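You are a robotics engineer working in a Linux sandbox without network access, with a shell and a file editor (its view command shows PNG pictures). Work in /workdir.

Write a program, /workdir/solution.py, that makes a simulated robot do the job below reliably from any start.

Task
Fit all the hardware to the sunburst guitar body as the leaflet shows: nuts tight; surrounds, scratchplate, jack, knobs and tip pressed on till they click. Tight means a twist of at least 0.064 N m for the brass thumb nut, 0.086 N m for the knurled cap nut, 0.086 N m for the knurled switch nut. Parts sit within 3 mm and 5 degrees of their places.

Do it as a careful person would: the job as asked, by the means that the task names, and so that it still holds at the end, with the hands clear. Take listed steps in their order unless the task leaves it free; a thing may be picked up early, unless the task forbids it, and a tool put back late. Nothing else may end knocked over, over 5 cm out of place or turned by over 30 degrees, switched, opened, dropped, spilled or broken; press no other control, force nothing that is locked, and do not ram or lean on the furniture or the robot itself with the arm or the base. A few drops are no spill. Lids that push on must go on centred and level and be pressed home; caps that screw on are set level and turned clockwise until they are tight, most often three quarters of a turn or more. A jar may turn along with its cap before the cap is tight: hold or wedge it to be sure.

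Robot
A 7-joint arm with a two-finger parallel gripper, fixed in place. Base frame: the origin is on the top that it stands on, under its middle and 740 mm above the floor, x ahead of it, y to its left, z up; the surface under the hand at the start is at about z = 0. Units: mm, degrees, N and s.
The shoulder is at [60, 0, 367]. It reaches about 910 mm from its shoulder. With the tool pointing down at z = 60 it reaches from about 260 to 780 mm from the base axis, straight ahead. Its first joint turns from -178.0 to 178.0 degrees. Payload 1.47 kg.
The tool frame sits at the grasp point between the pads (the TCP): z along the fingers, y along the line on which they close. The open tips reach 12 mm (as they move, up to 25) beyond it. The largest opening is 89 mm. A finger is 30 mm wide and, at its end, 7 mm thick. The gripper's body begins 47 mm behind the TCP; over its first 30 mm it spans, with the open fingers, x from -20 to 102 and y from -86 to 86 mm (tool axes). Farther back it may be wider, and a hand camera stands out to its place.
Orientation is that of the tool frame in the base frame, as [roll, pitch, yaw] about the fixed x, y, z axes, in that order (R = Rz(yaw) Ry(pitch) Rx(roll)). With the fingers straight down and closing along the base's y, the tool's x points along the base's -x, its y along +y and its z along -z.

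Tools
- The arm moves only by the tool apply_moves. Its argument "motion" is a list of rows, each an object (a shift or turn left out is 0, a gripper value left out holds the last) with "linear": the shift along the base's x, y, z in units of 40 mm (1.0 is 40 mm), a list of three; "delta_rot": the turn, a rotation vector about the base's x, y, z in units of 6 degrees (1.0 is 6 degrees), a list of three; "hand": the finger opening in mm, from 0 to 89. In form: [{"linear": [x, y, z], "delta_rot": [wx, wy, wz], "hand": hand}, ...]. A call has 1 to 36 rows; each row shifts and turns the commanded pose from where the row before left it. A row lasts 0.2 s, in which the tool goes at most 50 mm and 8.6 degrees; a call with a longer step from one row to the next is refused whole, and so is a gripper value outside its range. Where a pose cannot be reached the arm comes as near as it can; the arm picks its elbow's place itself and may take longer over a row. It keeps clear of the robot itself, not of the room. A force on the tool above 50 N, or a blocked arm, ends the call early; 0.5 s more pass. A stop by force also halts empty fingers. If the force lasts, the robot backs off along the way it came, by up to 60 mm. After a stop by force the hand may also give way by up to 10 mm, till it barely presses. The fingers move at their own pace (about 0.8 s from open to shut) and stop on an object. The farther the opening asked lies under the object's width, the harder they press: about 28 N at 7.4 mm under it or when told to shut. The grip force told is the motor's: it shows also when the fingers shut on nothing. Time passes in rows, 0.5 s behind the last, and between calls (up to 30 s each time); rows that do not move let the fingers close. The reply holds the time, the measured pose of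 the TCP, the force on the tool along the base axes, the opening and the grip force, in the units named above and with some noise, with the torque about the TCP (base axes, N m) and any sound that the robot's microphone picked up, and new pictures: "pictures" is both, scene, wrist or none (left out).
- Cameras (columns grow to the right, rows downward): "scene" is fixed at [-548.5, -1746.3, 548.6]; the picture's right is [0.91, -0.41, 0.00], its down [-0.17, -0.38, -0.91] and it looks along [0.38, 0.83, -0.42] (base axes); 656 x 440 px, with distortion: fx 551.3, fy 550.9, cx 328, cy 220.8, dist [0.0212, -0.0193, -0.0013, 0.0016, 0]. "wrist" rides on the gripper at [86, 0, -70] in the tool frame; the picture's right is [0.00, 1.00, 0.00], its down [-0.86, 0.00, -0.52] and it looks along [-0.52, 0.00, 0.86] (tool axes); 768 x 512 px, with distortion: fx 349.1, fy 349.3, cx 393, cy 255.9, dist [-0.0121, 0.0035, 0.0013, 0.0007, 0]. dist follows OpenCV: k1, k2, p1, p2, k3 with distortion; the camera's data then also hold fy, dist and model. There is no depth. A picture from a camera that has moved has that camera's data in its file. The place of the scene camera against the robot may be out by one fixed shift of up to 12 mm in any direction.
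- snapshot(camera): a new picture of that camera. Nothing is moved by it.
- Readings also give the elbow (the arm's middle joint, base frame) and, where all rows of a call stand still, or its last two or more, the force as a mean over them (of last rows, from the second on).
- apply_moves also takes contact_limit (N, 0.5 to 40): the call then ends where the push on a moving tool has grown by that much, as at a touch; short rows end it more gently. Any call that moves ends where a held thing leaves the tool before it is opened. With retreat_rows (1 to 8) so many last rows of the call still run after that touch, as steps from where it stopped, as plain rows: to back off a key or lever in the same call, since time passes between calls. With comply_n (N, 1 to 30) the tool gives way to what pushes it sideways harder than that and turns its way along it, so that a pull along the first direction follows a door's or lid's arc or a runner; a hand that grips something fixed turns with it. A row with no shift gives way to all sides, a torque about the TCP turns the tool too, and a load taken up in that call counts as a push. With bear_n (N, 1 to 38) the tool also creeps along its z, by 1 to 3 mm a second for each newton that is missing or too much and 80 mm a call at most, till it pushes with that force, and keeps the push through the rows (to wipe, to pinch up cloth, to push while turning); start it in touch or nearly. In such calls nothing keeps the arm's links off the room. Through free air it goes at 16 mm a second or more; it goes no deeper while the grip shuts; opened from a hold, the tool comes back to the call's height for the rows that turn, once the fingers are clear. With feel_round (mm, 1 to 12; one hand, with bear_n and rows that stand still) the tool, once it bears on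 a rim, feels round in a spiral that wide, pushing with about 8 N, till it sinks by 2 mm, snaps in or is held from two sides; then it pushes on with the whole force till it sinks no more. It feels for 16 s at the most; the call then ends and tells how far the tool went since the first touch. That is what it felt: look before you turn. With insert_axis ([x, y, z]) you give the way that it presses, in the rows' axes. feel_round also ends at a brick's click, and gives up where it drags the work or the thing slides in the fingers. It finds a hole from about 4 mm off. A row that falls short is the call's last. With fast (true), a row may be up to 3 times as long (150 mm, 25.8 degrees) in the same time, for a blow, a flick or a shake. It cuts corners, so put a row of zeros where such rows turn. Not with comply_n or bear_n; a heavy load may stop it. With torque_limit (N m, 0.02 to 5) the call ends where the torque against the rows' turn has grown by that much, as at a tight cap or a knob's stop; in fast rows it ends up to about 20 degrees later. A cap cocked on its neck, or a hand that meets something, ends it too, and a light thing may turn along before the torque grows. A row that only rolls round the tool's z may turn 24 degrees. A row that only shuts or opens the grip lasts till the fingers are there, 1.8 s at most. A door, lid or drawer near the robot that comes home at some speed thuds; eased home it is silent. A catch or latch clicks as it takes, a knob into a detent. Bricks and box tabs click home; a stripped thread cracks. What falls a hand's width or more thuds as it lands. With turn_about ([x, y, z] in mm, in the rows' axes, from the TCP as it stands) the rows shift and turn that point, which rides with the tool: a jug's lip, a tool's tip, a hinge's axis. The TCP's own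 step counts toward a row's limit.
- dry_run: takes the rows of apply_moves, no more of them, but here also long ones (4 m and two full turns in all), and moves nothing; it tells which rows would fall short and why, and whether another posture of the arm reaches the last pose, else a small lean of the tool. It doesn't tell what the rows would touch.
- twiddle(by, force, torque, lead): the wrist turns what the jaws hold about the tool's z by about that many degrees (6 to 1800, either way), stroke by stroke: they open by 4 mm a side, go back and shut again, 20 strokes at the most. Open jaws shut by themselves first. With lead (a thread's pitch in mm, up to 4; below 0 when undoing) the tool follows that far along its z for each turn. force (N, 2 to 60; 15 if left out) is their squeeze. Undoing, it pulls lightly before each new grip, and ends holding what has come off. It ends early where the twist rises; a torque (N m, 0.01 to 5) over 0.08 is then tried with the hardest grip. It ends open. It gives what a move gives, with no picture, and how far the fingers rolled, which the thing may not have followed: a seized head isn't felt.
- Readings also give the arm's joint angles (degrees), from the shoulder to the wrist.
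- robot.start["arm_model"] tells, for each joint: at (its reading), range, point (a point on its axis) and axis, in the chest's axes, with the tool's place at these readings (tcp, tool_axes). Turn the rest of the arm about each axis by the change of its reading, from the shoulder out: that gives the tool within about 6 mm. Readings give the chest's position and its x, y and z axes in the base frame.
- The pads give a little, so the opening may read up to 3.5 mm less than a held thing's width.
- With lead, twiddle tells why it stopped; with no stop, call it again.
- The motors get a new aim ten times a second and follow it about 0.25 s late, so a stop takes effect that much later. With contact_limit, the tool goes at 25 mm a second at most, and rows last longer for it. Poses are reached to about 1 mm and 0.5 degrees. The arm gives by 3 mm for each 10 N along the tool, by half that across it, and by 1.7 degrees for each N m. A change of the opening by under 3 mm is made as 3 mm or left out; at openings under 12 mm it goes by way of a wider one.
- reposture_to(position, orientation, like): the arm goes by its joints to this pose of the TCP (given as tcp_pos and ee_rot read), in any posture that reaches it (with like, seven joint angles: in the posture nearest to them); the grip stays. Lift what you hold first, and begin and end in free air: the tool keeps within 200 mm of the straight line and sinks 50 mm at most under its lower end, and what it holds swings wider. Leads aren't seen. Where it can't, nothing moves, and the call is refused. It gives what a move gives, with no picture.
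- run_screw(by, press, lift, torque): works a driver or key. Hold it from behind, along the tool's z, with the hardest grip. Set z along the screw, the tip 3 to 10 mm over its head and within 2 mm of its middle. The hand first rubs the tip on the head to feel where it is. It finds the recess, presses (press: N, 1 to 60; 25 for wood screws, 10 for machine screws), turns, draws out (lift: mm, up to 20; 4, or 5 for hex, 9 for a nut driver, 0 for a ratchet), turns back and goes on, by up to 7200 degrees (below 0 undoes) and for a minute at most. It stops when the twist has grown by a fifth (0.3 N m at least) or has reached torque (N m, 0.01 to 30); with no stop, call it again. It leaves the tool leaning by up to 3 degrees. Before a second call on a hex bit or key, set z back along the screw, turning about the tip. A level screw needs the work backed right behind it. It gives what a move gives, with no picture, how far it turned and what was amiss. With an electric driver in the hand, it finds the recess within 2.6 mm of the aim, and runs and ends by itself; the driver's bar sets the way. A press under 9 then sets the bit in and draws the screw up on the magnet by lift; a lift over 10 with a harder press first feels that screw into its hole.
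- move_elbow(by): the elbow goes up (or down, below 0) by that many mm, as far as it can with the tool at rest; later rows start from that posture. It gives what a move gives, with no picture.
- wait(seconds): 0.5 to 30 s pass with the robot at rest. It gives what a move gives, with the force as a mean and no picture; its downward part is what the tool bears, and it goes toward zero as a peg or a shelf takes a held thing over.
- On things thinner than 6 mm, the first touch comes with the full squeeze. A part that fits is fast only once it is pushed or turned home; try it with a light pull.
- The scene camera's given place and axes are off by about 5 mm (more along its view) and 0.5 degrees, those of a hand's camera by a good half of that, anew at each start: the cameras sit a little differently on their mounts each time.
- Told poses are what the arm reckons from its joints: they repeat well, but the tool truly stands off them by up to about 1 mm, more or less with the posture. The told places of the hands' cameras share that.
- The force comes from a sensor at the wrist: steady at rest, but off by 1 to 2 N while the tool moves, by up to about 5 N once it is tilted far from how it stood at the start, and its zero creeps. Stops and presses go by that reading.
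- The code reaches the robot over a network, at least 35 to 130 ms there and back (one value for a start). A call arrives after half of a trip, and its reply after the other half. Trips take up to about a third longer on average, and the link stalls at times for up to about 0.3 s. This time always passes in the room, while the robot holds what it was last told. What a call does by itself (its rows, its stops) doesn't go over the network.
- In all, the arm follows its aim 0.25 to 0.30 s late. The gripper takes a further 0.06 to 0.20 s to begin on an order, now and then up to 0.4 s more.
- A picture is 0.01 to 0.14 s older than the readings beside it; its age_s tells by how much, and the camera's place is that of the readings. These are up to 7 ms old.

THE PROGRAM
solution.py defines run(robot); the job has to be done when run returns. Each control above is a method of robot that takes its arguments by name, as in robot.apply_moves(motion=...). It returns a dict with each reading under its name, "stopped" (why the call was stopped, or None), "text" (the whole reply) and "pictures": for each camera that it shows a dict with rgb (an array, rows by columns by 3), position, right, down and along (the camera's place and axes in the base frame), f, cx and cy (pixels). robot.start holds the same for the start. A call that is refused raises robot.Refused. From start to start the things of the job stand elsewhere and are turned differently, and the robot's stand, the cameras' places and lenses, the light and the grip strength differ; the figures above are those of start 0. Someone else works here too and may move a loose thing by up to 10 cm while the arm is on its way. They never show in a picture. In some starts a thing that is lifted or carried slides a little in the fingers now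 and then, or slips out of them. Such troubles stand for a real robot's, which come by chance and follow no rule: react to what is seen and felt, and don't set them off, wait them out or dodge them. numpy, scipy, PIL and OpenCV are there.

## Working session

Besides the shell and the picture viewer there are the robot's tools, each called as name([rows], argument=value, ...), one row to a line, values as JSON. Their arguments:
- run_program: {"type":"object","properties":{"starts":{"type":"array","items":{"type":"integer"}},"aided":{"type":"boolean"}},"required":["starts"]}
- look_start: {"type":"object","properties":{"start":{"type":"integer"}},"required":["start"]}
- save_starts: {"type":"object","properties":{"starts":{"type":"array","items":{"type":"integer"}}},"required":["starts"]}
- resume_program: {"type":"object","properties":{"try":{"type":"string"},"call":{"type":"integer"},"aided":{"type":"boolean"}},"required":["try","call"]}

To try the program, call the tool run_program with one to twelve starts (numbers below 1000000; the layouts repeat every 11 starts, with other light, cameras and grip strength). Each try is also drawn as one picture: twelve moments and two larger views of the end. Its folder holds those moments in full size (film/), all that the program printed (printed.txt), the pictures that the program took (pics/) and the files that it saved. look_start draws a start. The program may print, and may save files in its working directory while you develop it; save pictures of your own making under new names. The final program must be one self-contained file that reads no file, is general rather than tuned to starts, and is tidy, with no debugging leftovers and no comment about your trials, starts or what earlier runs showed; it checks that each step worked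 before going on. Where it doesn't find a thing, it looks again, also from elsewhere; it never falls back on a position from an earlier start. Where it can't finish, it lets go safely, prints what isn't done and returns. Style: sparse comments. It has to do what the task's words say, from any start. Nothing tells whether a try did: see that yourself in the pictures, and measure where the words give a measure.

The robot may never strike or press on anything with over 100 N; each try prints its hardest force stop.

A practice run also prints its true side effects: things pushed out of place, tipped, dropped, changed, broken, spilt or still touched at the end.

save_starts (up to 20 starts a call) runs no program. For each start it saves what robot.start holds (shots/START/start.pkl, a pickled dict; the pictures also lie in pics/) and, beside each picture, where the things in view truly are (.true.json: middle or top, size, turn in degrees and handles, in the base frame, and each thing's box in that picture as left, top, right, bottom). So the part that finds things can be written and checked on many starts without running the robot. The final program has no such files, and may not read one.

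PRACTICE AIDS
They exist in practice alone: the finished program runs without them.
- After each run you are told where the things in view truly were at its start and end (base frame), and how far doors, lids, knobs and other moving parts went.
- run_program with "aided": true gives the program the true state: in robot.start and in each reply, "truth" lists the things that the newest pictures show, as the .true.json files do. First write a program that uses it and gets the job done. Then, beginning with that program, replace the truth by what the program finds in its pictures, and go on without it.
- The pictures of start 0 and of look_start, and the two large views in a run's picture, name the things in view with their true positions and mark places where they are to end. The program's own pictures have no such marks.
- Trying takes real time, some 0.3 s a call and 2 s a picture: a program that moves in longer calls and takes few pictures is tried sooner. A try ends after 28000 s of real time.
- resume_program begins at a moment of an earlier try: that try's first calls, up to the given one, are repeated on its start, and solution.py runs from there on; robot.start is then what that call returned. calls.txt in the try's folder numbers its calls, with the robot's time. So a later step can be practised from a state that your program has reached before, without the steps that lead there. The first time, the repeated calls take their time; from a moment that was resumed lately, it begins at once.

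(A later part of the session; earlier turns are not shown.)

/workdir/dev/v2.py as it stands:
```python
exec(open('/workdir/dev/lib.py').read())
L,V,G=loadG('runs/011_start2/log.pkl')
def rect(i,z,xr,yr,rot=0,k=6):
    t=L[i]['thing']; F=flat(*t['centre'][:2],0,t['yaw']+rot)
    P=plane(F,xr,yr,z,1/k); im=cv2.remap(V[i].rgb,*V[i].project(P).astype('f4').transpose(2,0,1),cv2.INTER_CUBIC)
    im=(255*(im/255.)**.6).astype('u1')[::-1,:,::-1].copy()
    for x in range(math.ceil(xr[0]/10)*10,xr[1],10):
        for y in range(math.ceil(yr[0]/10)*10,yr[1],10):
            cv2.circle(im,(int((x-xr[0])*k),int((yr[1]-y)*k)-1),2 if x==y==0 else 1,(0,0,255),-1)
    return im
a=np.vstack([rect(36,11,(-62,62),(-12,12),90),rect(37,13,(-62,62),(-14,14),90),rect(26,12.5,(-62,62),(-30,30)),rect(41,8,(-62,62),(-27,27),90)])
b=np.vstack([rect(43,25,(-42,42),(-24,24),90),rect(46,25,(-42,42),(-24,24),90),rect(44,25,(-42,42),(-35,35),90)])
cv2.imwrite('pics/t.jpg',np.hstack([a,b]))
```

```bash
cd /workdir; cat src/h_grips.py; cat src/f_bench.py
```

```text
# ---------------------------------------------------------------- choosing grips

LEANS = (-34, 70)
STEADY_RADIUS = 280  # nearer to the shoulder the folded arm can't turn a nut smoothly


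class Grip:
    """The tool's pose in a part's frame. A skew grip turns the part by that much as it closes.

    Where the part is to be laid down anew, lean tells how to hold the tool then.
    """

    def __init__(self, tool, opening, bite, cost, lean, skew):
        self.tool, self.opening, self.bite, self.cost, self.lean, self.skew = tool, opening, bite, cost, lean, skew

    def on(self, part):
        tool = part.pose @ self.tool
        pivot = Pose(tool([0, 0, reach(self.opening)]))
        return pivot @ Pose(R=turn(Z, self.skew)) @ pivot.inv() @ tool


class Way:
    """Poses that lead from free air to a goal, the joint angles for the first, and the opening that there is room for."""

    def __init__(self, poses, joints, opening):
        self.poses, self.joints, self.opening, self.top, self.goal = poses, joints, opening, poses[0], poses[-1]


def finger_room(tool, boxes, cloud):
    """The fingers' gap to anything, and their gap to what stands beside them."""
    points = tool.local(cloud)
    points = points[(np.abs(points - [0, 0, 5]) < [30, boxes[:, 1, 1].max() + 12, 40]).all(1)]
    return min(box_gap(points, boxes), tool(box_corners(boxes))[:, 2].min()), box_gap(points - 5 * tool.R[2], boxes)


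def layings(part, side, pitch, lean):
    """Leans of the tool for laying down a part that is gripped at this turn of the tool, with their costs; upright is best."""
    aims, most = [(pitch, min(part.kind.topple / 2, 20), 0)], LEANS[1]
    if part.kind.righting == BY_THE_ENDS:
        aims = [(pitch + (90 if side else -90), 12, 0)]
    elif part.kind.righting == END_OVER_END:
        aims, most = [(pitch + 108, 4, 0)], 75
    elif part.pose.tilt > 135:
        aims += [(wrap(pitch + quarter), 12, 12) for quarter in (90, -90)]
    options = [(np.clip(aim + off * slack, LEANS[0], most), aim, slack, cost) for aim, slack, cost in aims for off in (0, 0.6, -0.6)]
    return [(laid, cost + 5 * abs(aim - laid) / slack + abs(laid) / 30) for laid, aim, slack, cost in options
            if abs(aim - laid) <= slack] + [(lean, 25)]


def holds(part, side, pitch, lean, plain):
    """Places of the pads on the part at this turn of the tool, the firmest first: (cost, tool, bite, lean for laying)."""
    kind, band, found = part.kind, part.kind.band, []
    middle, tip, R = band.line.mean(0), reach(band.width), pointing(side, pitch)
    depths = middle[2] - np.arange(kind.tips[0], kind.tips[1] + 0.1, 0.75) if plain else np.arange(-5.25, 11, 1.25)
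    corners = box_corners(finger_boxes(band.width))
    lays = [(0, 0)] if plain else layings(part, side, pitch, lean)
    ups = vec(*[pointing(0, laid)[2] for laid, _ in lays])
    for offset, depth in itertools.product(kind.pinch[1:] if plain else (0, -4, 4, -8, 8, -12, 12), depths):
        tool = Pose(middle + R @ (-offset, 0, depth - tip), R)
        line = tool.local(band.line)
        bites = (tip - line[:, 2])[(np.abs(line[:, 0]) < 13.5) & (line[:, 2] < tip - 0.2)]
        length = len(bites) * norm(band.line[1] - band.line[0])
        if length > 1 and bites.max() > min(2.5, 0.55 * norm(band.line[-1] - band.line[0])):
            falls = np.zeros(1) if plain else (tool.local(part.shape.points) @ ups.T).min(0) - (corners @ ups.T).min(0)
            costs = [(cost + 0.6 * max(fall + 1, 0), laid) for (laid, cost), fall in zip(lays, falls) if fall < (2 if kind.topple < 40 else 7)]
            if costs:
                cost, laid = min(costs)
                found.append((cost - 0.7 * min(length, 7) - min(bites.max(), 5) + 0.15 * abs(offset), tool, bites.max(), laid))
    return sorted(found, key=lambda hold: hold[0])


def grips(part, cloud, plain):
    """Yields grips with room for the fingers, the best first. Plain grips are those for fitting it."""
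    band, queue, order = part.kind.band, [], itertools.count()
    cloud = cloud[np.linalg.norm(cloud - part.centre, axis=1) < part.shape.radius + 70]
    slides = {band.slide * share * side for share in (0, 0.5, 1) + (1.4, 1.8) * (not plain) for side in (1, -1)}
    skews = (0, 12, -12, 24, -24, 36, -36) if part.kind.period and not plain else (0,)
    pitches = part.kind.pinch[:1] if plain else range(-180, 180, 5 if 50 < part.pose.tilt < 130 else 10)
    for side, pitch in itertools.product(band.sides, pitches):
        R = part.pose.R @ pointing(side, pitch)
        yaw, lean = facing(R)
        if LEANS[0] - 1 < lean < LEANS[1] + 1 and abs(R[2, 1]) < 0.26:
            options = holds(part, side, pitch, lean, plain)
            for slide, skew in itertools.product(slides, skews) if options else ():
                base = abs(wrap(yaw - azimuth(part.centre))) / 70 + abs(lean) / 30 + 12 * abs(R[2, 1]) + 0.08 * abs(slide) + 0.4 * abs(skew)
                heapq.heappush(queue, (base + options[0][0], next(order), base, options, turn(Z, side) @ X * slide, skew))
    while queue:
        _, _, base, options, *place = heapq.heappop(queue)
        if isinstance(options, Grip):
            yield options
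            continue
        (shift, skew), best = place, None
        span = band.width / math.cos(math.radians(skew)) + 30 * math.tan(math.radians(abs(skew)))
        for cost, tool, bite, laid in options:
            if best and base + cost > best.cost:
                break
            for margin, extra in ((4.5, 0), (2.5, 3)):
                grip = Grip(tool.shifted(shift), span + 2 * margin, bite, base + cost + extra, laid, skew)
                if grip.opening < 89:
                    gap, beside = finger_room(grip.on(part), finger_boxes(grip.opening, band.width), cloud)
                    grip.cost += 1.5 * max(4 - beside, 0)
                    if gap > 0.55 and beside > 1.2 and (not best or grip.cost < best.cost):
                        best = grip
        if best:
            heapq.heappush(queue, (best.cost, next(order), 0, best))


class Planner(Scout):
    shifts, sought = 0, None

    def way_down(self, tool, opening, cloud, margin=4., detours=False):
        """The way to the tool's pose: straight down or, with detours, in from one side; None if there is none."""
        boxes, bulk = hand_boxes(opening), self.bulk()
        high = cloud[cloud[:, 2] > tool.p[2] + 8]

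        def free(pose):
            return (min(box_gap(pose.local(cloud), boxes), pose(box_corners(boxes))[:, 2].min()) > margin
                    and self.hand_gap(pose, opening, high, -20) > margin)

        if not free(tool) or self.stance(tool) is None:
            return None
        asides = [turn(Z, azimuth(tool.p) + side) @ X * far for far in (25, 55) for side in (0, 45, -45, 90, -90, 135, -135, 180)]
        for aside in [0 * X] + asides * detours:
            rises = (rise for rise in range(55, 200, 15) if self.hand_gap(tool.shifted(aside + Z * rise), opening, bulk) > 24)
            poses = [tool.shifted(aside + Z * next(rises, 90)), tool]
            if aside.any():
                poses[1:1] = tool.shifted(aside + Z * 28), tool.shifted(Z * 28)
            if self.easel_gap(poses[0], opening) > 22 and all(
                    free(a.shifted((b.p - a.p) * share)) for a, b in zip(poses, poses[1:]) for share in (0, 0.25, 0.5, 0.75)):
                joints = self.stance(*poses)
                if joints is not None:
                    return Way(poses, joints, opening)
        return None

    def way_to_seat(self, seat, tool, body=None):
        """The way that brings a part to its seat, in the best of its turns. The tool's pose is given in the part's frame."""
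        body, kind = body or self.body, seat.kind
        place, opening = body @ seat.place, kind.band.width + (4 if kind.name == 'battery' else 9)
        if seat.thread and norm((place.p - SHOULDER)[:2]) < STEADY_RADIUS:
            return None
        cloud, options = self.cloud(place.p, 330, body=body), []
        boxes = finger_boxes(opening, kind.band.width)
        for spin in range(0, 360, kind.period or 15):
            goal = Pose(place.p + Z * seat.drop, place.R @ turn(Z, spin)) @ tool
            sweep = [Pose(goal.p, turn(Z, a) @ goal.R) for a in np.unique(np.linspace(-1.1, 1.1, 5) * seat.sweep)]
            beside = min(finger_room(pose, boxes, cloud)[1] for pose in sweep)
            if beside > 1.2:
                options.append((abs(wrap(facing(goal.R)[0] - azimuth(place.p))) / 50 + max(5 - beside, 0), goal, sweep))
        with self.holding(Part(kind, tool.inv())):
            for _, goal, sweep in sorted(options, key=lambda option: option[0]):
                way = self.way_down(goal, opening, cloud)
                if way and all(self.hand_gap(pose, opening, self.fixed, -20) > 5 and self.stance(pose) is not None for pose in sweep):
                    return way
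        return None

    def way_to_press(self, point, opening, body=None):
        """The way that sets the fingertips on that point of the guitar; open fingers stand across the guitar."""
        body = body or self.body
        cloud = self.cloud(point, 330, body=body)
        yaws = body.yaw + np.arange(0, 360, 180 if opening else 30)
        for yaw in sorted(yaws, key=lambda yaw: abs(wrap(yaw - azimuth(point)))):
            way = self.way_down(Pose(point + Z * reach(opening), pointing(yaw)), opening, cloud)
            if way:
                return way
        return None

    def picks(self, part, plain):
        """Yields grips on the part, the best first, each with the way to it."""
        cloud = self.cloud(part.centre, 330, part)
        for grip in grips(part, cloud, plain or part.kind.righting == SIDEWAYS) if part.pose.tilt < 1 or not plain else ():
            way = self.way_down(grip.on(part), grip.opening, cloud, detours=True)
            if way:
                yield grip, way

    def clear_spots(self, part):
        """Free places on the bench that the arm reaches with ease: near ones first, unless shifting hasn't helped so far."""
        spots = plane(self.frame, (-410, 520), (-330, 240), 0, 20).reshape(-1, 3)
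        radius = np.linalg.norm((spots - SHOULDER)[:, :2], axis=1)
        spots = spots[(radius > 280) & (radius < 600) & [abs(azimuth(spot)) < 112 for spot in spots]]
        areas = [LEADS] + [LANE] * (part.kind.upright is not self.sought)
        cloud = np.vstack([self.cloud(SHOULDER, 800, part)] + [self.frame(level(inside(area, 8), 0)) for area in areas])
        room = cKDTree(cloud[:, :2]).query(spots[:, :2])[0] - part.shape.radius * (1.7 if part.kind.righting == END_OVER_END else 1)
        cost = (np.abs(np.linalg.norm(spots - part.centre, axis=1) - 100 * max(self.shifts - 1, 0)) + 12 * np.maximum(55 - room, 0)
                + 3 * np.maximum(220 - cKDTree(self.easel[:, :2]).query(spots[:, :2])[0], 0))
        return [spots[n] for n in np.argsort(cost) if room[n] > 28]

    def way_to_spot(self, part, held, lean):
        """The way for laying the part down on a free place. Held is its pose in the tool's frame."""
        width = part.kind.band.width
        with self.holding(Part(part.kind, held)):
            for spot in self.clear_spots(part)[:80:4]:
                cloud = self.cloud(spot, 330, part)
                for roll in (90, -90, 45, -45, 0, 135, -135):
                    R = pointing(azimuth(spot) + roll, lean)
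                    tool = Pose(R=turn(R @ held.R @ Y, 53 * (part.kind.righting == SIDEWAYS)) @ R)
                    laid = Part(part.kind, tool @ held)
                    lowest = min(laid.foot, tool(box_corners(finger_boxes(width)))[:, 2].min())
                    tool = tool.shifted(spot - laid.centre * [1, 1, 0] - Z * lowest)
                    way = self.way_down(tool, *(width + 6, cloud, 0) if part.kind.righting == SIDEWAYS else (width + 18, cloud, 6))
                    if way:
                        return way
        return None

    def riders(self, part):
        """The loose parts that lie on this one."""
        return [other for other in self.loose if other is not part and other.centre[2] > part.centre[2]
                and sum(part.shape.holds(part.pose.local(other.skin - Z * depth)).sum() for depth in (2, 4, 6, 9, 12)) > 8]

    def neighbours(self, part):
        tree = cKDTree(part.skin[:, :2])
        gaps = [(tree.query(other.skin[:, :2])[0].min(), other) for other in self.loose if other is not part]
        return [other for gap, other in sorted(gaps, key=lambda pair: pair[0]) if gap < 25]

    def plan_shift(self, part):
        """A grip, and the way to it, with which the part can be laid down elsewhere."""
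        picks = itertools.islice(self.picks(part, False), 30)
        return next(((grip, way) for grip, way in picks if self.way_to_spot(part, grip.tool.inv(), grip.lean)), None)


# ---------------------------------------------------------------- the bench
# Its frame is that of the guitar as first found, lowered to the bench top.

def easel(x0, x1):
    x, t = np.meshgrid(np.linspace(x0, x1, 45), np.linspace(0, 1, 35))
    face = np.stack([x, 155 + 193 * t, 268 * t], -1)
    return np.vstack([face.reshape(-1, 3)] + [face[::2, i] * [1, 1, k] for i in (0, -1) for k in (0.1, 0.3, 0.5, 0.7, 0.85)])


def lead(u, bulge):
    """Points on a cable that lies in an arc between two plugs."""
    a = np.linspace(-1, 1, 70) * 2 * math.atan(bulge / 80)
    radius = 80 / math.sin(a[-1])
    line = np.c_[u - radius * (np.cos(a) - math.cos(a[-1])), radius * np.sin(a) - 78, 4 + 7 * (a / a[-1]) ** 4]
    return np.vstack([line + step for step in (-3 * X, 3 * X, 2 * Z)])


def hollowed(skin):
    for outline in CAVITIES:
        skin = np.vstack([skin[~within(skin, outline)], prism(0, -16, outline, 3), level(resample(outline, 2)[0], -8)])
    return skin


STAND = np.vstack(STAND_BLOCKS)
BACK_WALL, LEFT_WALL, FRONT_EDGE, EASEL = 356., -520., -430., easel(-211, 226)
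MAT, LEAFLET, CARTONS = box(412, 312, 14, -1), box(440, 212, 7, 255), box(240, 125, 562, 298)
PLUGS, LEADS, LANE = [box(150, 34, 604, v) for v in (-159, 3)], box(200, 196, 585, -78), box(200, 280, -290)
FURNITURE = np.vstack([EASEL, easel(690, 1100), prism(0, 45, CARTONS, 8), prism(0, 60, box(300, 330, 875, -10), 15)]
                      + [prism(0, 22, outline, 5) for outline in PLUGS]
                      + [lead(545.5 + 47 * n, bulge) for n, bulge in enumerate((56, 51, 45, 46))])
MAT_SKIN, BODY_SKIN = prism(0, 3, MAT, 3), hollowed(prism(3 - TOP, 0, BODY, 3))
TRAY_PLACE = flat(369.4, -48.5, 0)


def mast_gap(links):
    return np.linalg.norm(links[:, :2] - MAST, axis=1).min() - 95


def ring(side, radius, z):
    return flat(*SHOULDER[:2], 0, np.clip(side, -110, 95)) @ Pose((radius, 0, z), pointing(0))


class Bench:
    """What is known to be where, and how the arm gets about among it."""

    def __init__(self, arm):
        self.arm, self.fixed, self.easel = arm, STAND, STAND[:0]
        self.frame = self.body = self.tray = self.held = None
        self.loose, self.fitted, self.trail, self.dead_ends = [], [], [], []

    def settle(self, body):
        self.body, self.frame = body, flat(*body.p[:2], 0, body.yaw)
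        self.fixed, self.easel = np.vstack([STAND, self.frame(FURNITURE)]), self.frame(EASEL)

    def mounted(self):
        """What stands on the guitar, in its frame."""
        return FIXTURES + [(seat.kind.shape, seat.place) for seat in self.fitted]

    def things(self, without=None):
        return [thing for thing in self.loose + [self.tray] if thing and thing is not without]

    def cloud(self, point, radius, without=None, body=None):
        """Points on everything near that point."""
        body = body or self.body
        cloud = np.vstack([self.fixed, self.frame(MAT_SKIN), body(BODY_SKIN)] + [thing.skin for thing in self.things(without)]
                          + [body(pose(shape.skin)) for shape, pose in self.mounted()])
        return cloud[np.linalg.norm((cloud - point)[:, :2], axis=1) < radius]

    def bulk(self):
        """Points on the big things, the guitar counted with its hardware."""
        if self.body is None:
            return self.fixed
        return np.vstack([self.fixed, self.body(BODY_SKIN[::7] + [0, 0, 30])])

    @contextlib.contextmanager
    def holding(self, part):
        """Plans as if the hand held this part."""
        held, self.held = self.held, part
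        try:
            yield
        finally:
            self.held = held

    def wall_gap(self, points):
        if self.frame is None:
            return 99.
        u, v, _ = self.frame.local(points).T
        return min(u.min() - LEFT_WALL, BACK_WALL - v.max())

    def hand_gaps(self, pose, width, *clouds):
        """How far the hand, with what it holds, stays off the bench top, its bounds and each cloud."""
        boxes = np.vstack([hand_boxes(width), finger_boxes(width)])
        corners, brink = pose(box_corners(boxes)), 99.
        if self.held:
            skin = self.held.skin
            corners, brink = np.vstack([corners, pose(skin[::5])]), self.frame.local(pose.p)[1] - FRONT_EDGE - 45
            skin[:, 1] = np.abs(skin[:, 1])
            boxes = np.vstack([boxes, [[skin.min(0), skin.max(0)]]])
        near = [cloud[np.linalg.norm(cloud - pose([0, 0, -110]), axis=1) < 240] for cloud in clouds]
        return vec(corners[:, 2].min(), min(self.wall_gap(corners), brink), *[box_gap(pose.local(cloud), boxes) for cloud in near])

    def hand_gap(self, pose, width, cloud, floor=30.):
        return (self.hand_gaps(pose, width, cloud) - (floor, 0, 0)).min()

    def easel_gap(self, pose, width):
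        """The hand's gap to the leaflet's easel and to the walls."""
        return self.hand_gaps(pose, width, self.easel)[1:].min()

    def arm_gap(self, links):
        if np.unwrap(np.arctan2(*(links[:, :2] - MAST).T[::-1])).min() < math.radians(-160):
            return -99.
        gap = min(mast_gap(links), np.linalg.norm(links[-4:] - SHOULDER, axis=1).min() - 120, links[4:, 2].min() - 100)
        if self.frame is not None:
            _, v, z = self.frame.local(links).T
            gap = min(gap, self.wall_gap(links) - 60, np.maximum(z - 268, 0.58 * z - 0.81 * (v - 155)).min() - 60)
        return gap

    def leeway(self, joints, poses, most_bend=176):
        """The arm's least gap as it goes from these joint angles through the poses."""
        arm, gap = self.arm, 99
        for pose in poses:
            before, joints = joints, arm.solve(pose, joints)
            if joints is None or joints[3] > most_bend:
                return -99
            gap = min(gap, self.arm_gap(arm.links(joints)[1]), 70 - np.abs(joints - before).max())
        return gap

    def stance(self, *poses):
        """Joint angles for the first pose, from which the arm stays clear on its way through the others."""
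        best, most = None, -12.
        for swing in (0, 40, -40, 100, 140, -100, -140, 200):
            first, gap = self.arm.posture(poses[0], swing), -99
            if first is not None and all(np.abs(first - end).max() >= 12 for end in self.dead_ends):
                gap = self.leeway(first, poses, 176 if best is not None or not swing else 165)
            if gap > most + 5:
                best, most = first, gap
            if most > 10 or (best is None and swing == -40 and gap == -99 and azimuth(poses[0].p) < 100):
                break
        return best

    def swing_check(self):
        """A test of whether the arm keeps off everything while its joints run evenly from one posture to another.

        A gap may be as small as at either end; that to the light easel has to grow with the way gone.
        """
        arm, cloud = self.arm, self.bulk()

        @functools.cache
        def stage(joints):
            pose, links = arm.links(vec(*joints))
            return pose.p, vec(*self.hand_gaps(pose, arm.width, cloud, self.easel), self.arm_gap(links))

        def clear(start, end):
            ends, count = [stage(tuple(start)), stage(tuple(end))], 2 + int(np.abs(end - start).max() / 5)
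            (a, _), (b, _) = ends
            for n in sorted(range(1, count), key=lambda n: (-(n & -n), n)):
                point, gaps = stage(tuple(start + (end - start) * n / count))
                least = np.minimum(*[there - 4 + vec(0, 0, 0, 0.2, 0) * norm(point - p) for p, there in ends])
                if (norm(np.cross(point - a, unit(b - a + 1e-3))) > 170 or point[2] < min(a[2], b[2]) - 35
                        or (gaps < np.minimum((55, 25, 25, 55, 0), least)).any()):
                    return False
            return True

        return clear

    def waypoints(self, *ends):
        """Stops in free air between two (joints, pose): drawn back from either, and on rings round the robot."""
        arm, stops = self.arm, []
        here, there = (azimuth(pose.p) for _, pose in ends)
        for joints, pose in ends:
            side, frame = azimuth(pose.p), self.frame or Pose()
            aside = frame.R @ (np.sign(frame.local(pose.p)[0]) * 60, -30, 40) if side < 100 else turn(Z, side - 50) @ (100, 0, 40)
            for step in (70 * Z, 160 * Z, 130 * unit(ring(side, 390, 300).p - pose.p), frame.R @ (0, -110, 70), aside):
                stops.append((arm.solve(pose.shifted(step), joints), pose.shifted(step)))
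            if abs(joints[2]) > 30:
                for pose in (ring(near, 460, 190) for near in min(side, 95) + vec(0, -40, 40)):
                    stops += [(arm.posture(pose, swing * np.sign(joints[2])), pose) for swing in (0, 100)]
        for pose in (ring(side, 390, z) for side in (here, (here + there) / 2, there) for z in (220, 380) + (140,) * bool(self.held)):
            stops.append((arm.posture(pose), pose))
        cloud = self.bulk()
        return [(joints, pose) for joints, pose in stops if joints is not None and joints[3] < 176
                and self.hand_gap(pose, arm.width, cloud) > 25 and self.arm_gap(arm.links(joints)[1]) > -12]

    def route(self, goal, joints, refused):
        """The shortest clear chain of (joints, pose) from here to the goal, without the refused legs; or None."""
        clear, stops = self.swing_check(), [(joints, goal), (self.arm.joints, self.arm.pose)]

        def length(a, b):
            return np.abs(stops[a][0] - stops[b][0]).max() + (60 + 0.3 * stops[a][1].p[2] * bool(self.held)) * (a != b)

        queue, reached = [(0., 0., (1, 0))], {0}
        while queue:
            _, gone, chain = heapq.heappop(queue)
            start, end = stops[chain[0]][0], stops[chain[1]][0]
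            if chain[0] not in reached and not any(np.abs(leg - (start, end)).max() < 6 for leg in refused) and clear(start, end):
                if chain[0] == 1:
                    return [stops[n] for n in chain[1:]]
                reached.add(chain[0])
            elif len(stops) == 2:
                stops += self.waypoints(*stops[::-1])
                chain, gone = (0,), 0.
                if len(stops) == 2:
                    break
            else:
                continue
            for n in set(range(len(stops))) - reached:
                far = gone + length(n, chain[0])
                heapq.heappush(queue, (far + length(n, 1), far, (n,) + chain))
        return None

    def cross(self, joints, pose):
        """Runs the joints evenly to a stop. With a part in the fingers it goes in short steps, which keep it slow."""
        arm, start, stalls = self.arm, self.arm.joints, self.arm.stalls
        if not self.held:
            return arm.jump(joints, pose)
        count = 1 + int(max(norm(pose.p - arm.pose.p) / 70, np.abs(joints - start).max() / 22))
        steps = [(step, arm.links(step)[0]) for step in np.linspace(start, joints, count + 1)[1:-1]] + [(joints, pose)]
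        return all(arm.jump(*step) or (arm.stalls == stalls and self.leeway(arm.joints, step[1:]) > -12
                                       and arm.move(step[1], stride=5, contact_limit=15)) for step in steps)

    def follow(self, goal, joints):
        """Takes the best route to the goal that the arm accepts."""
        arm, refused, stalls = self.arm, [], self.arm.stalls
        while len(refused) < 6 and arm.stalls == stalls:
            stops = self.route(goal, joints, refused)
            if not stops:
                break
            for stop in stops:
                here = arm.joints, arm.pose
                if not self.cross(*stop):
                    refused.append(vec(here[0], stop[0]))
                    break
                self.trail = self.trail[-12:] + [here]
            else:
                return True
        return False

    def retrace(self, cramped):
        """Goes back the way that the arm came, for as long as its posture is cramped."""
        arm = self.arm
        while self.trail and cramped():
            joints, pose = self.trail.pop()
            if self.hand_gap(pose, arm.width, self.bulk()) > 15 and self.swing_check()(arm.joints, joints):
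                self.cross(joints, pose)

    def twisted(self):
        return abs(self.arm.joints[2]) > 40 or abs(self.arm.joints[4]) > 80

    def untwist(self):
        """Gets out of a twisted posture: the way it came or, failing that, straight into the open."""
        arm = self.arm
        self.retrace(self.twisted)
        if self.twisted() and mast_gap(arm.links(arm.joints)[1]) > 30:
            open_air = ring(azimuth(arm.pose.p), 420, 320)
            poses = Pose((*arm.pose.p[:2], 320), arm.pose.R), Pose(open_air.p, arm.pose.R), open_air
            if all(self.easel_gap(pose, arm.width) > 25 for pose in poses):
                arm.move(*poses, stride=5, contact_limit=15)

    def travel(self, goal, joints=None):
        """Goes through free air to the goal; tells whether it got there."""
        arm = self.arm
        joints = self.stance(goal) if joints is None else joints
        if joints is None:
            return False
        self.retrace(lambda: mast_gap(arm.links(arm.joints)[1]) < 30)
        if self.follow(goal, joints):
            return True
        if self.twisted():
            self.untwist()
            return self.follow(goal, joints)
        return False

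    def in_sight(self, eye, target):
        cloud, way = self.fixed, unit(eye - target)
        along = (cloud - target) @ way
        between = (along > 15) & (along < norm(eye - target))
        return not (np.linalg.norm(cloud[between] - target - along[between, None] * way, axis=1) < 14).any()

    def look_at(self, target, distance, wishes, unlike=()):
        """A picture of the target from the first of the wished (roll, slant) pairs that the arm can take."""
        cloud = self.bulk()
        for roll, slant in wishes:
            pose = viewpoint(target, distance, azimuth(target) + roll, slant)
            eye = pose(View.NOMINAL.p)
            if (all(angle(eye - target, view.pose.p - target) > 22 for view in unlike) and self.easel_gap(pose, self.arm.width) > 35
                    and self.hand_gap(pose, self.arm.width, cloud) > 20 and self.in_sight(eye, target) and self.travel(pose)):
                return self.arm.look()
        return None

    def look_round(self, target, distance, rolls, slant=30):
        """Pictures of the target from several sides, as near to these as the arm can get."""
        views = []
        for roll in rolls:
            wishes = sorted(itertools.product(range(-165, 166, 15), range(10, 61, 10)),
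                            key=lambda wish: abs(wrap(wish[0] - roll)) + 2 * abs(wish[1] - slant))
            view = self.look_at(target, distance, wishes, views) or self.look_at(target, distance + 90, wishes, views)
            views += [view] * bool(view)
        return views
```

```bash
cd /workdir; cat dev/lib.py dev/sh.sh dev/x14.py /tmp/v2.py; cat /tmp/p3.py
```

```text
import glob, pickle, json, time, os
_src = ''.join(open(f).read() for f in sorted(glob.glob('/workdir/src/*.py')))
_src=_src.replace('self.spacing, solids = spacing, list(solids)','self.solids=solids; self.spacing, solids = spacing, list(solids); self._h=hollows; self._l=list(lines)+([(cone[1],circle(cone[3]))] if cone else [])')
open('/workdir/dev/_all.py','w').write(_src)
exec(compile(_src, '/workdir/dev/_all.py', 'exec'))
def load(path, mount=np.zeros(6)):
    L = pickle.load(open(path, 'rb'))
    return L, [View(l['pic'], l.get('width', 88.8), mount) for l in L]
def vw(l):
    pic=dict(l['pic'])
    if pic['rgb'].ndim<3: pic['rgb']=cv2.imdecode(pic['rgb'],1)
    v=View(pic,l['width'],l['mount']); v.l=l; v.arm=Pose(l['p'],l['R']); v.body=l.get('body') and Pose(*l['body']); return v
def rlog(r): return pickle.load(open(glob.glob(f'/workdir/runs/{r}*/log.pkl')[0],'rb'))
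def crop(view, centre, half_mm, size=300, items=(), label=''):
    uv = view.project(centre); k = size / 2 / (half_mm * view.scale(centre))
    M = np.array([[k, 0, size / 2 - k * uv[0]], [0, k, size / 2 - k * uv[1]]])
    im = cv2.warpAffine(view.rgb[:, :, ::-1].copy(), M, (size, size), flags=cv2.INTER_CUBIC)
    for it in items:
        _, px, _, _ = view.outline(it[0], it[1])
        for p in px @ M[:, :2].T + M[:, 2]:
            cv2.circle(im, (int(p[0] * 16), int(p[1] * 16)), 12, it[2] if len(it) > 2 else (0, 255, 0), -1, cv2.LINE_AA, 4)
    if label: cv2.putText(im, label, (3, 14), 0, .45, (0, 255, 255), 1, cv2.LINE_AA)
    return im
def sheet(ims, cols, name='t'):
    ims = list(ims)
    while len(ims) % cols: ims.append(ims[0] * 0)
    cv2.imwrite(f'/workdir/pics/{name}.jpg', np.vstack([np.hstack(ims[i:i + cols]) for i in range(0, len(ims), cols)]), [1, 90])
np.set_printoptions(suppress=True, precision=2, linewidth=170)
def loadG(path):
    L, V = load(path); m, p, R = L[0]['G']
    for v in V: v.calibrate(m)
    return L, V, Pose(p, R)
def mosaic(V, G, ur, vr, z, cell, grid=100):
    P = plane(G, ur, vr, z - TOP, cell); best = np.zeros(P.shape[:2]); im = np.zeros(P.shape, 'u1')
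    for v in V:
        px = v.project(P); d = v.pose.p - P; w = np.minimum(v.clearance(px) / 10, 1) * (d[..., 2] / np.linalg.norm(d, axis=-1)) ** 2 / d[..., 2]
        m = w > best; im[m] = v.sample(px, v.rgb)[m]; best[m] = w[m]
    im = im[::-1, :, ::-1].copy()
    for u in range(math.ceil(ur[0] / grid) * grid, ur[1], grid):
        for w in range(math.ceil(vr[0] / grid) * grid, vr[1], grid):
            c = (int((u - ur[0]) / cell), int((vr[1] - w) / cell)); cv2.circle(im, c, 1, (0, 255, 0), -1)
            if w < vr[0] + grid: cv2.putText(im, str(u), c, 0, .4, (0, 255, 0))
            if u < ur[0] + grid: cv2.putText(im, str(w), c, 0, .4, (0, 255, 0))
    return im
exec(open('/workdir/dev/common.py').read())
def rims(shape, pose, views, span=3):
    "per rim: outward offset and height offset suggested by the pictures"
    hol = [(z, o) for z0, z1, o in shape._h for z in (z0, z1)]
    for kind, z, o in [('s', z, o) for z0, z1, o in shape.solids for z in (z0, z1)] + [('h',) + h for h in hol] + [('l',) + l for l in shape._l]:
        p, t = resample(o, 1.); p = np.c_[p, np.full(len(p), z)]; n = np.c_[t[:, 1], -t[:, 0], 0 * t[:, 0]]; t = np.c_[t, 0 * t[:, 0]]
        A, b, w = [], [], []
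        for v in views:
            way = unit(pose.local(v.pose.p) - p); seen = ~shape.holds(p[:, None] + way[:, None] * shape.MARCH[:, None]).any(1)
            px = v.project(pose(p)); seen &= v.clearance(px) > 2
            if seen.sum() < 3: continue
            nn = unit(v.project(pose(p + .1 * t)) - px)[:, ::-1] * [1, -1]
            off, wo = v.match(px[seen], nn[seen], span)
            A.append(np.c_[((v.project(pose(p + n)) - px) * nn).sum(1), ((v.project(pose(p + Z)) - px) * nn).sum(1)][seen]); b.append(off); w.append(wo)
        if not A: continue
        A, b, w = np.vstack(A), np.concatenate(b), np.concatenate(w); x = np.zeros(2)
        for _ in range(6):
            ww = w / (1 + ((b - A @ x) / .7) ** 2); x = np.linalg.solve(A.T @ (A * ww[:, None]) + np.eye(2), A.T @ (ww * b))
        print(f'   {kind} z={z} size={np.ptp(o,axis=0)} c={o.mean(0)} n={len(b)} worth={ww.mean():.2f} dr={x[0]:.2f} dz={x[1]:.2f}')
class FakeRobot:
    class Refused(Exception): pass
    def __init__(s, n=0):
        s.start = pickle.load(open(f'/workdir/shots/{n}/start.pkl', 'rb'))
def fake_arm(n=0):
    a = Arm(FakeRobot(n)); a.n = 0
    def jump(j, p): a.joints, a.pose, a.aim = j, p, p; a.n += 1; return True
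    def move(*p, **k): a.joints = a.solve(p[-1], a.joints); a.pose = a.aim = p[-1]; return True
    a.jump, a.move, a.look = jump, move, lambda: (a.pose, a.joints, a.n)
    return a
TT = pickle.load(open('/workdir/dev/truth.pkl', 'rb'))
def survey(s):
    L, V, G = loadG(f'/workdir/runs/020_start{s}/log.pkl'); f = f'/workdir/dev/cal{s}.pkl'
    if not os.path.exists(f):
        m, G, _ = calibrate(V[2:8], G, np.zeros(6)); pickle.dump((m, G.p, G.R), open(f, 'wb'))
    m, p, R = pickle.load(open(f, 'rb'))
    for v in V: v.calibrate(m)
    return V[2:], Pose(p, R)
def best_views(V, c, n=3, margin=12):
    return sorted([v for v in V if v.clearance(v.project(c)) > margin], key=lambda v: norm(v.pose.p - c))[:n]
TN={'brass thumb nut':'thumb nut','knurled cap nut':'cap nut','knurled switch nut':'switch nut','black switch washer':'washer','gold volume knob':'gold knob','black tone knob':'black knob','amber switch tip':'tip','round jack cup':'jack','guitar bridge':'bridge','guitar tailpiece':'tailpiece','nickel humbucker':'nickel pickup','black humbucker':'black pickup','cream pickup surround':'surround','blue block battery':'battery','cream scratchplate':'scratchplate'}
def truth_parts(s):
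    T=[dict(t,kind=TN[t['name']]) for t in TT[s%11] if t['name'] in TN]
    if s%11==2: T.append(dict(kind='jack',centre=[274.5,-9,11],tilt=0,yaw=0))
    return T
def fake_bench(s, cls=None):
    V,G=survey(s); a=fake_arm(s); b=(cls or Planner)(a); b.settle(G)
    F,tp,tR,white=pickle.load(open(f'/workdir/dev/found{s}.pkl','rb')); b.white=white; b.tray=Part(None,flat(*tp[:2],0,Pose(tp,tR).yaw),TRAY)
    b.loose=[Part(KINDS[n],Pose(p,R)) for n,p,R,m in F]
    for p in b.loose:
        if not p.kind.period:
            t=p.pose.tilt; t=0 if t<7 else 180 if t>173 else t; p.pose.R=turn(Z,heading(p.pose.axis))@turn(Y,t)
        b.ground(p)
    return b
def rl(r, s): return pickle.load(open(f'/workdir/runs/{r}_start{s}/log.pkl','rb'))
def ck_bench(run, s, k=-1, cls=None):
    c=pickle.load(open(f'/workdir/runs/{run}_start{s}/ck.pkl','rb'))[k]; a=fake_arm(s%11); j=(cls or Job)(a)
    a.mount=c['mount']; j.settle(Pose(*c['frame']).shifted(Z*TOP)); j.body=Pose(*c['body']); j.white=c['white']; vars(j).update(c['extra'])
    j.tray=Part(None,Pose(*c['tray']),TRAY); j.fitted=SEATS[:c['n']]
    for n,p,m,sc in c['loose']: j.loose.append(Part(KINDS[n],Pose(*p))); j.loose[-1].merit,j.loose[-1].score=m,sc
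    return j
show(){ awk -v a="$2" -v b="$3" '$0~a{f=1} f{print} f&&$0~b{exit}' runs/$1/raw.txt | sed "s/'contact_limit': /cl/; s/np.float64//; s/ apply / /; s/\[ */[/g; s/  */ /g" | cut -c1-${4:-200}; }
summ(){ for s in "${@:2}"; do echo "--- $s"; grep '!!\|GONE\|^CK\|real time\|Error' runs/$1_start$s/out.txt | cut -c1-150 | awk '/^CK/{last=$0; next} {if(last){print last; last=""} print}' | head -${N:-16}; done; }
import random
RNG = random.Random(START)
def inject(j):
    a = j.arm; left = {}; busy = [0]
    def wrap_call(f):
        def g(*p, **k):
            r = f(*p, **k); n = len(j.fitted)
            if j.held and r and not busy[0] and n < len(SEATS) and j.held.kind is SEATS[n].kind and a.pose.p[2] > 70 and a.width > j.held.kind.band.width - 5:
                left.setdefault(n, RNG.randint(1, 6)); left[n] -= 1
                if left[n] == 0:
                    busy[0] = 1; here = a.pose; w = j.held.kind.band.width; d = turn(Z, RNG.uniform(0, 360)) @ X
                    there = Pose(here.p + d * RNG.uniform(5, 30) + Z * 10, turn(turn(Z, RNG.uniform(0, 360)) @ X, RNG.uniform(10, 32)) @ here.R)
                    if j.hand_gap(there, w + 20, j.bulk()) < 15 or j.leeway(a.joints, [there]) < 0: there = here.shifted(Z * 4)
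                    rows = a.rows(here, [there]); rows[-1]['hand'] = min(w + 20, 89)
                    a.read(a.robot.apply_moves(motion=rows + [{}])); a.hand(w - 8); a.move(here); a.stalls += 1
                    say('  INJECTED drop', j.held.kind.name, j.frame.local(here.p), a.width); busy[0] = 0
                    return False
            return r
        return g
    a.jump, a.move = wrap_call(a.jump), wrap_call(a.move)
    j.find_guitar(); j.take_stock()
    while len(j.fitted) < len(SEATS):
        try: j.persist(j.fit_next)
        except GiveUp as e:
            say('  !! SKIP', e); j.let_go(); j.fitted.append(SEATS[len(j.fitted)])
if START in (47, 53): Job.work = inject; SEATS[:] = SEATS[:10]; MAXT[0] = 3700
elif START in (49, 52): Job.work = inject; SEATS[:] = [SEATS[2]] + SEATS[10:]; MAXT[0] = 3700
run = guarded(run)
exec(open('/workdir/dev/lib.py').read())
ims=[]
def add(run,s,i,name,half,k=(0,1,2)):
    L=rl(run,s)
    T=[t for e in L[i-2:i+1] for t in (e['truth'] or []) if TN.get(t['name'])==name]
    v=vw(L[i]); T=min(T,key=lambda t:norm(v.project(vec(*t['centre']))-(384,256)))
    for d in k: ims.append(crop(vw(L[i-d]),vec(*T['centre']),half,250,label=f"{name} t{T['tilt']}"))
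add('035',53,34,'thumb nut',18); add('035',53,44,'thumb nut',18)
add('035',49,330,'washer',24); add('035',49,353,'washer',24)
add('035',50,68,'bridge',50); add('035',50,78,'bridge',50)
add('035',50,64,'bridge',50); add('035',50,101-7,'bridge',50)
sheet(ims,6)
exec(open('/workdir/dev/lib.py').read())
import re as _re, sys
seen={}
for run,ss in (('034',(36,42,35,38,41)),('033',(0,5,8,11)),('031',(7,))):
  for s in ss:
    L=rl(run,s); j=ck_bench(run,s,0); j.arm.hand=lambda w:0
    for l in open(f'/workdir/runs/{run}_start{s}/out.txt'):
        m=_re.match(r'  inspect v(\d+) (%s) (ROLL.)? +\[(.*?)\] t(\d+) s(\S+) (.*)'%sys.argv[1],l)
        if not m: continue
        i=int(m[1]); E=[L[k] for k in range(i-2,i+1) if L[k]['tag']=='inspect']; K=KINDS[m[2]]
        c=j.frame(np.array(m[4].split(),float))
        T=[t for e in E for t in (e['truth'] or []) if TN.get(t['name'])==K.name and norm(vec(*t['centre'])-c)<15]
        if not T: continue
        T=T[0]; key=(K.name,T['tilt'],s); seen[key]=seen.get(key,0)+1
        if seen[key]>(2 if T['tilt']==0 else 6): continue
        V=[vw(e) for e in E]; calls=[V,[]]; j.look_round=lambda *a:calls.pop(0)
        p=Part(K,Pose(c-K.shape.centre)); j.loose=[p]; j.fallen=(K,); t=time.time()
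        r=j.inspect(p)
        if not r: print(run,s,i,K.name,T['tilt'],'GONE'); continue
        up=r.pose.R@(r.shape.pose.R if r.kind.righting else np.eye(3))@Z
        print(run,s,i,K.name,'true',T['tilt'],'est',round(angle(up,Z)),'t%.0f'%r.pose.tilt,'up-heading',round(heading(up)),'yaw',T['yaw'],f's{r.score:.2f}',(r.centre-T['centre']).round(1),f'{time.time()-t:.0f}s',flush=True)
```

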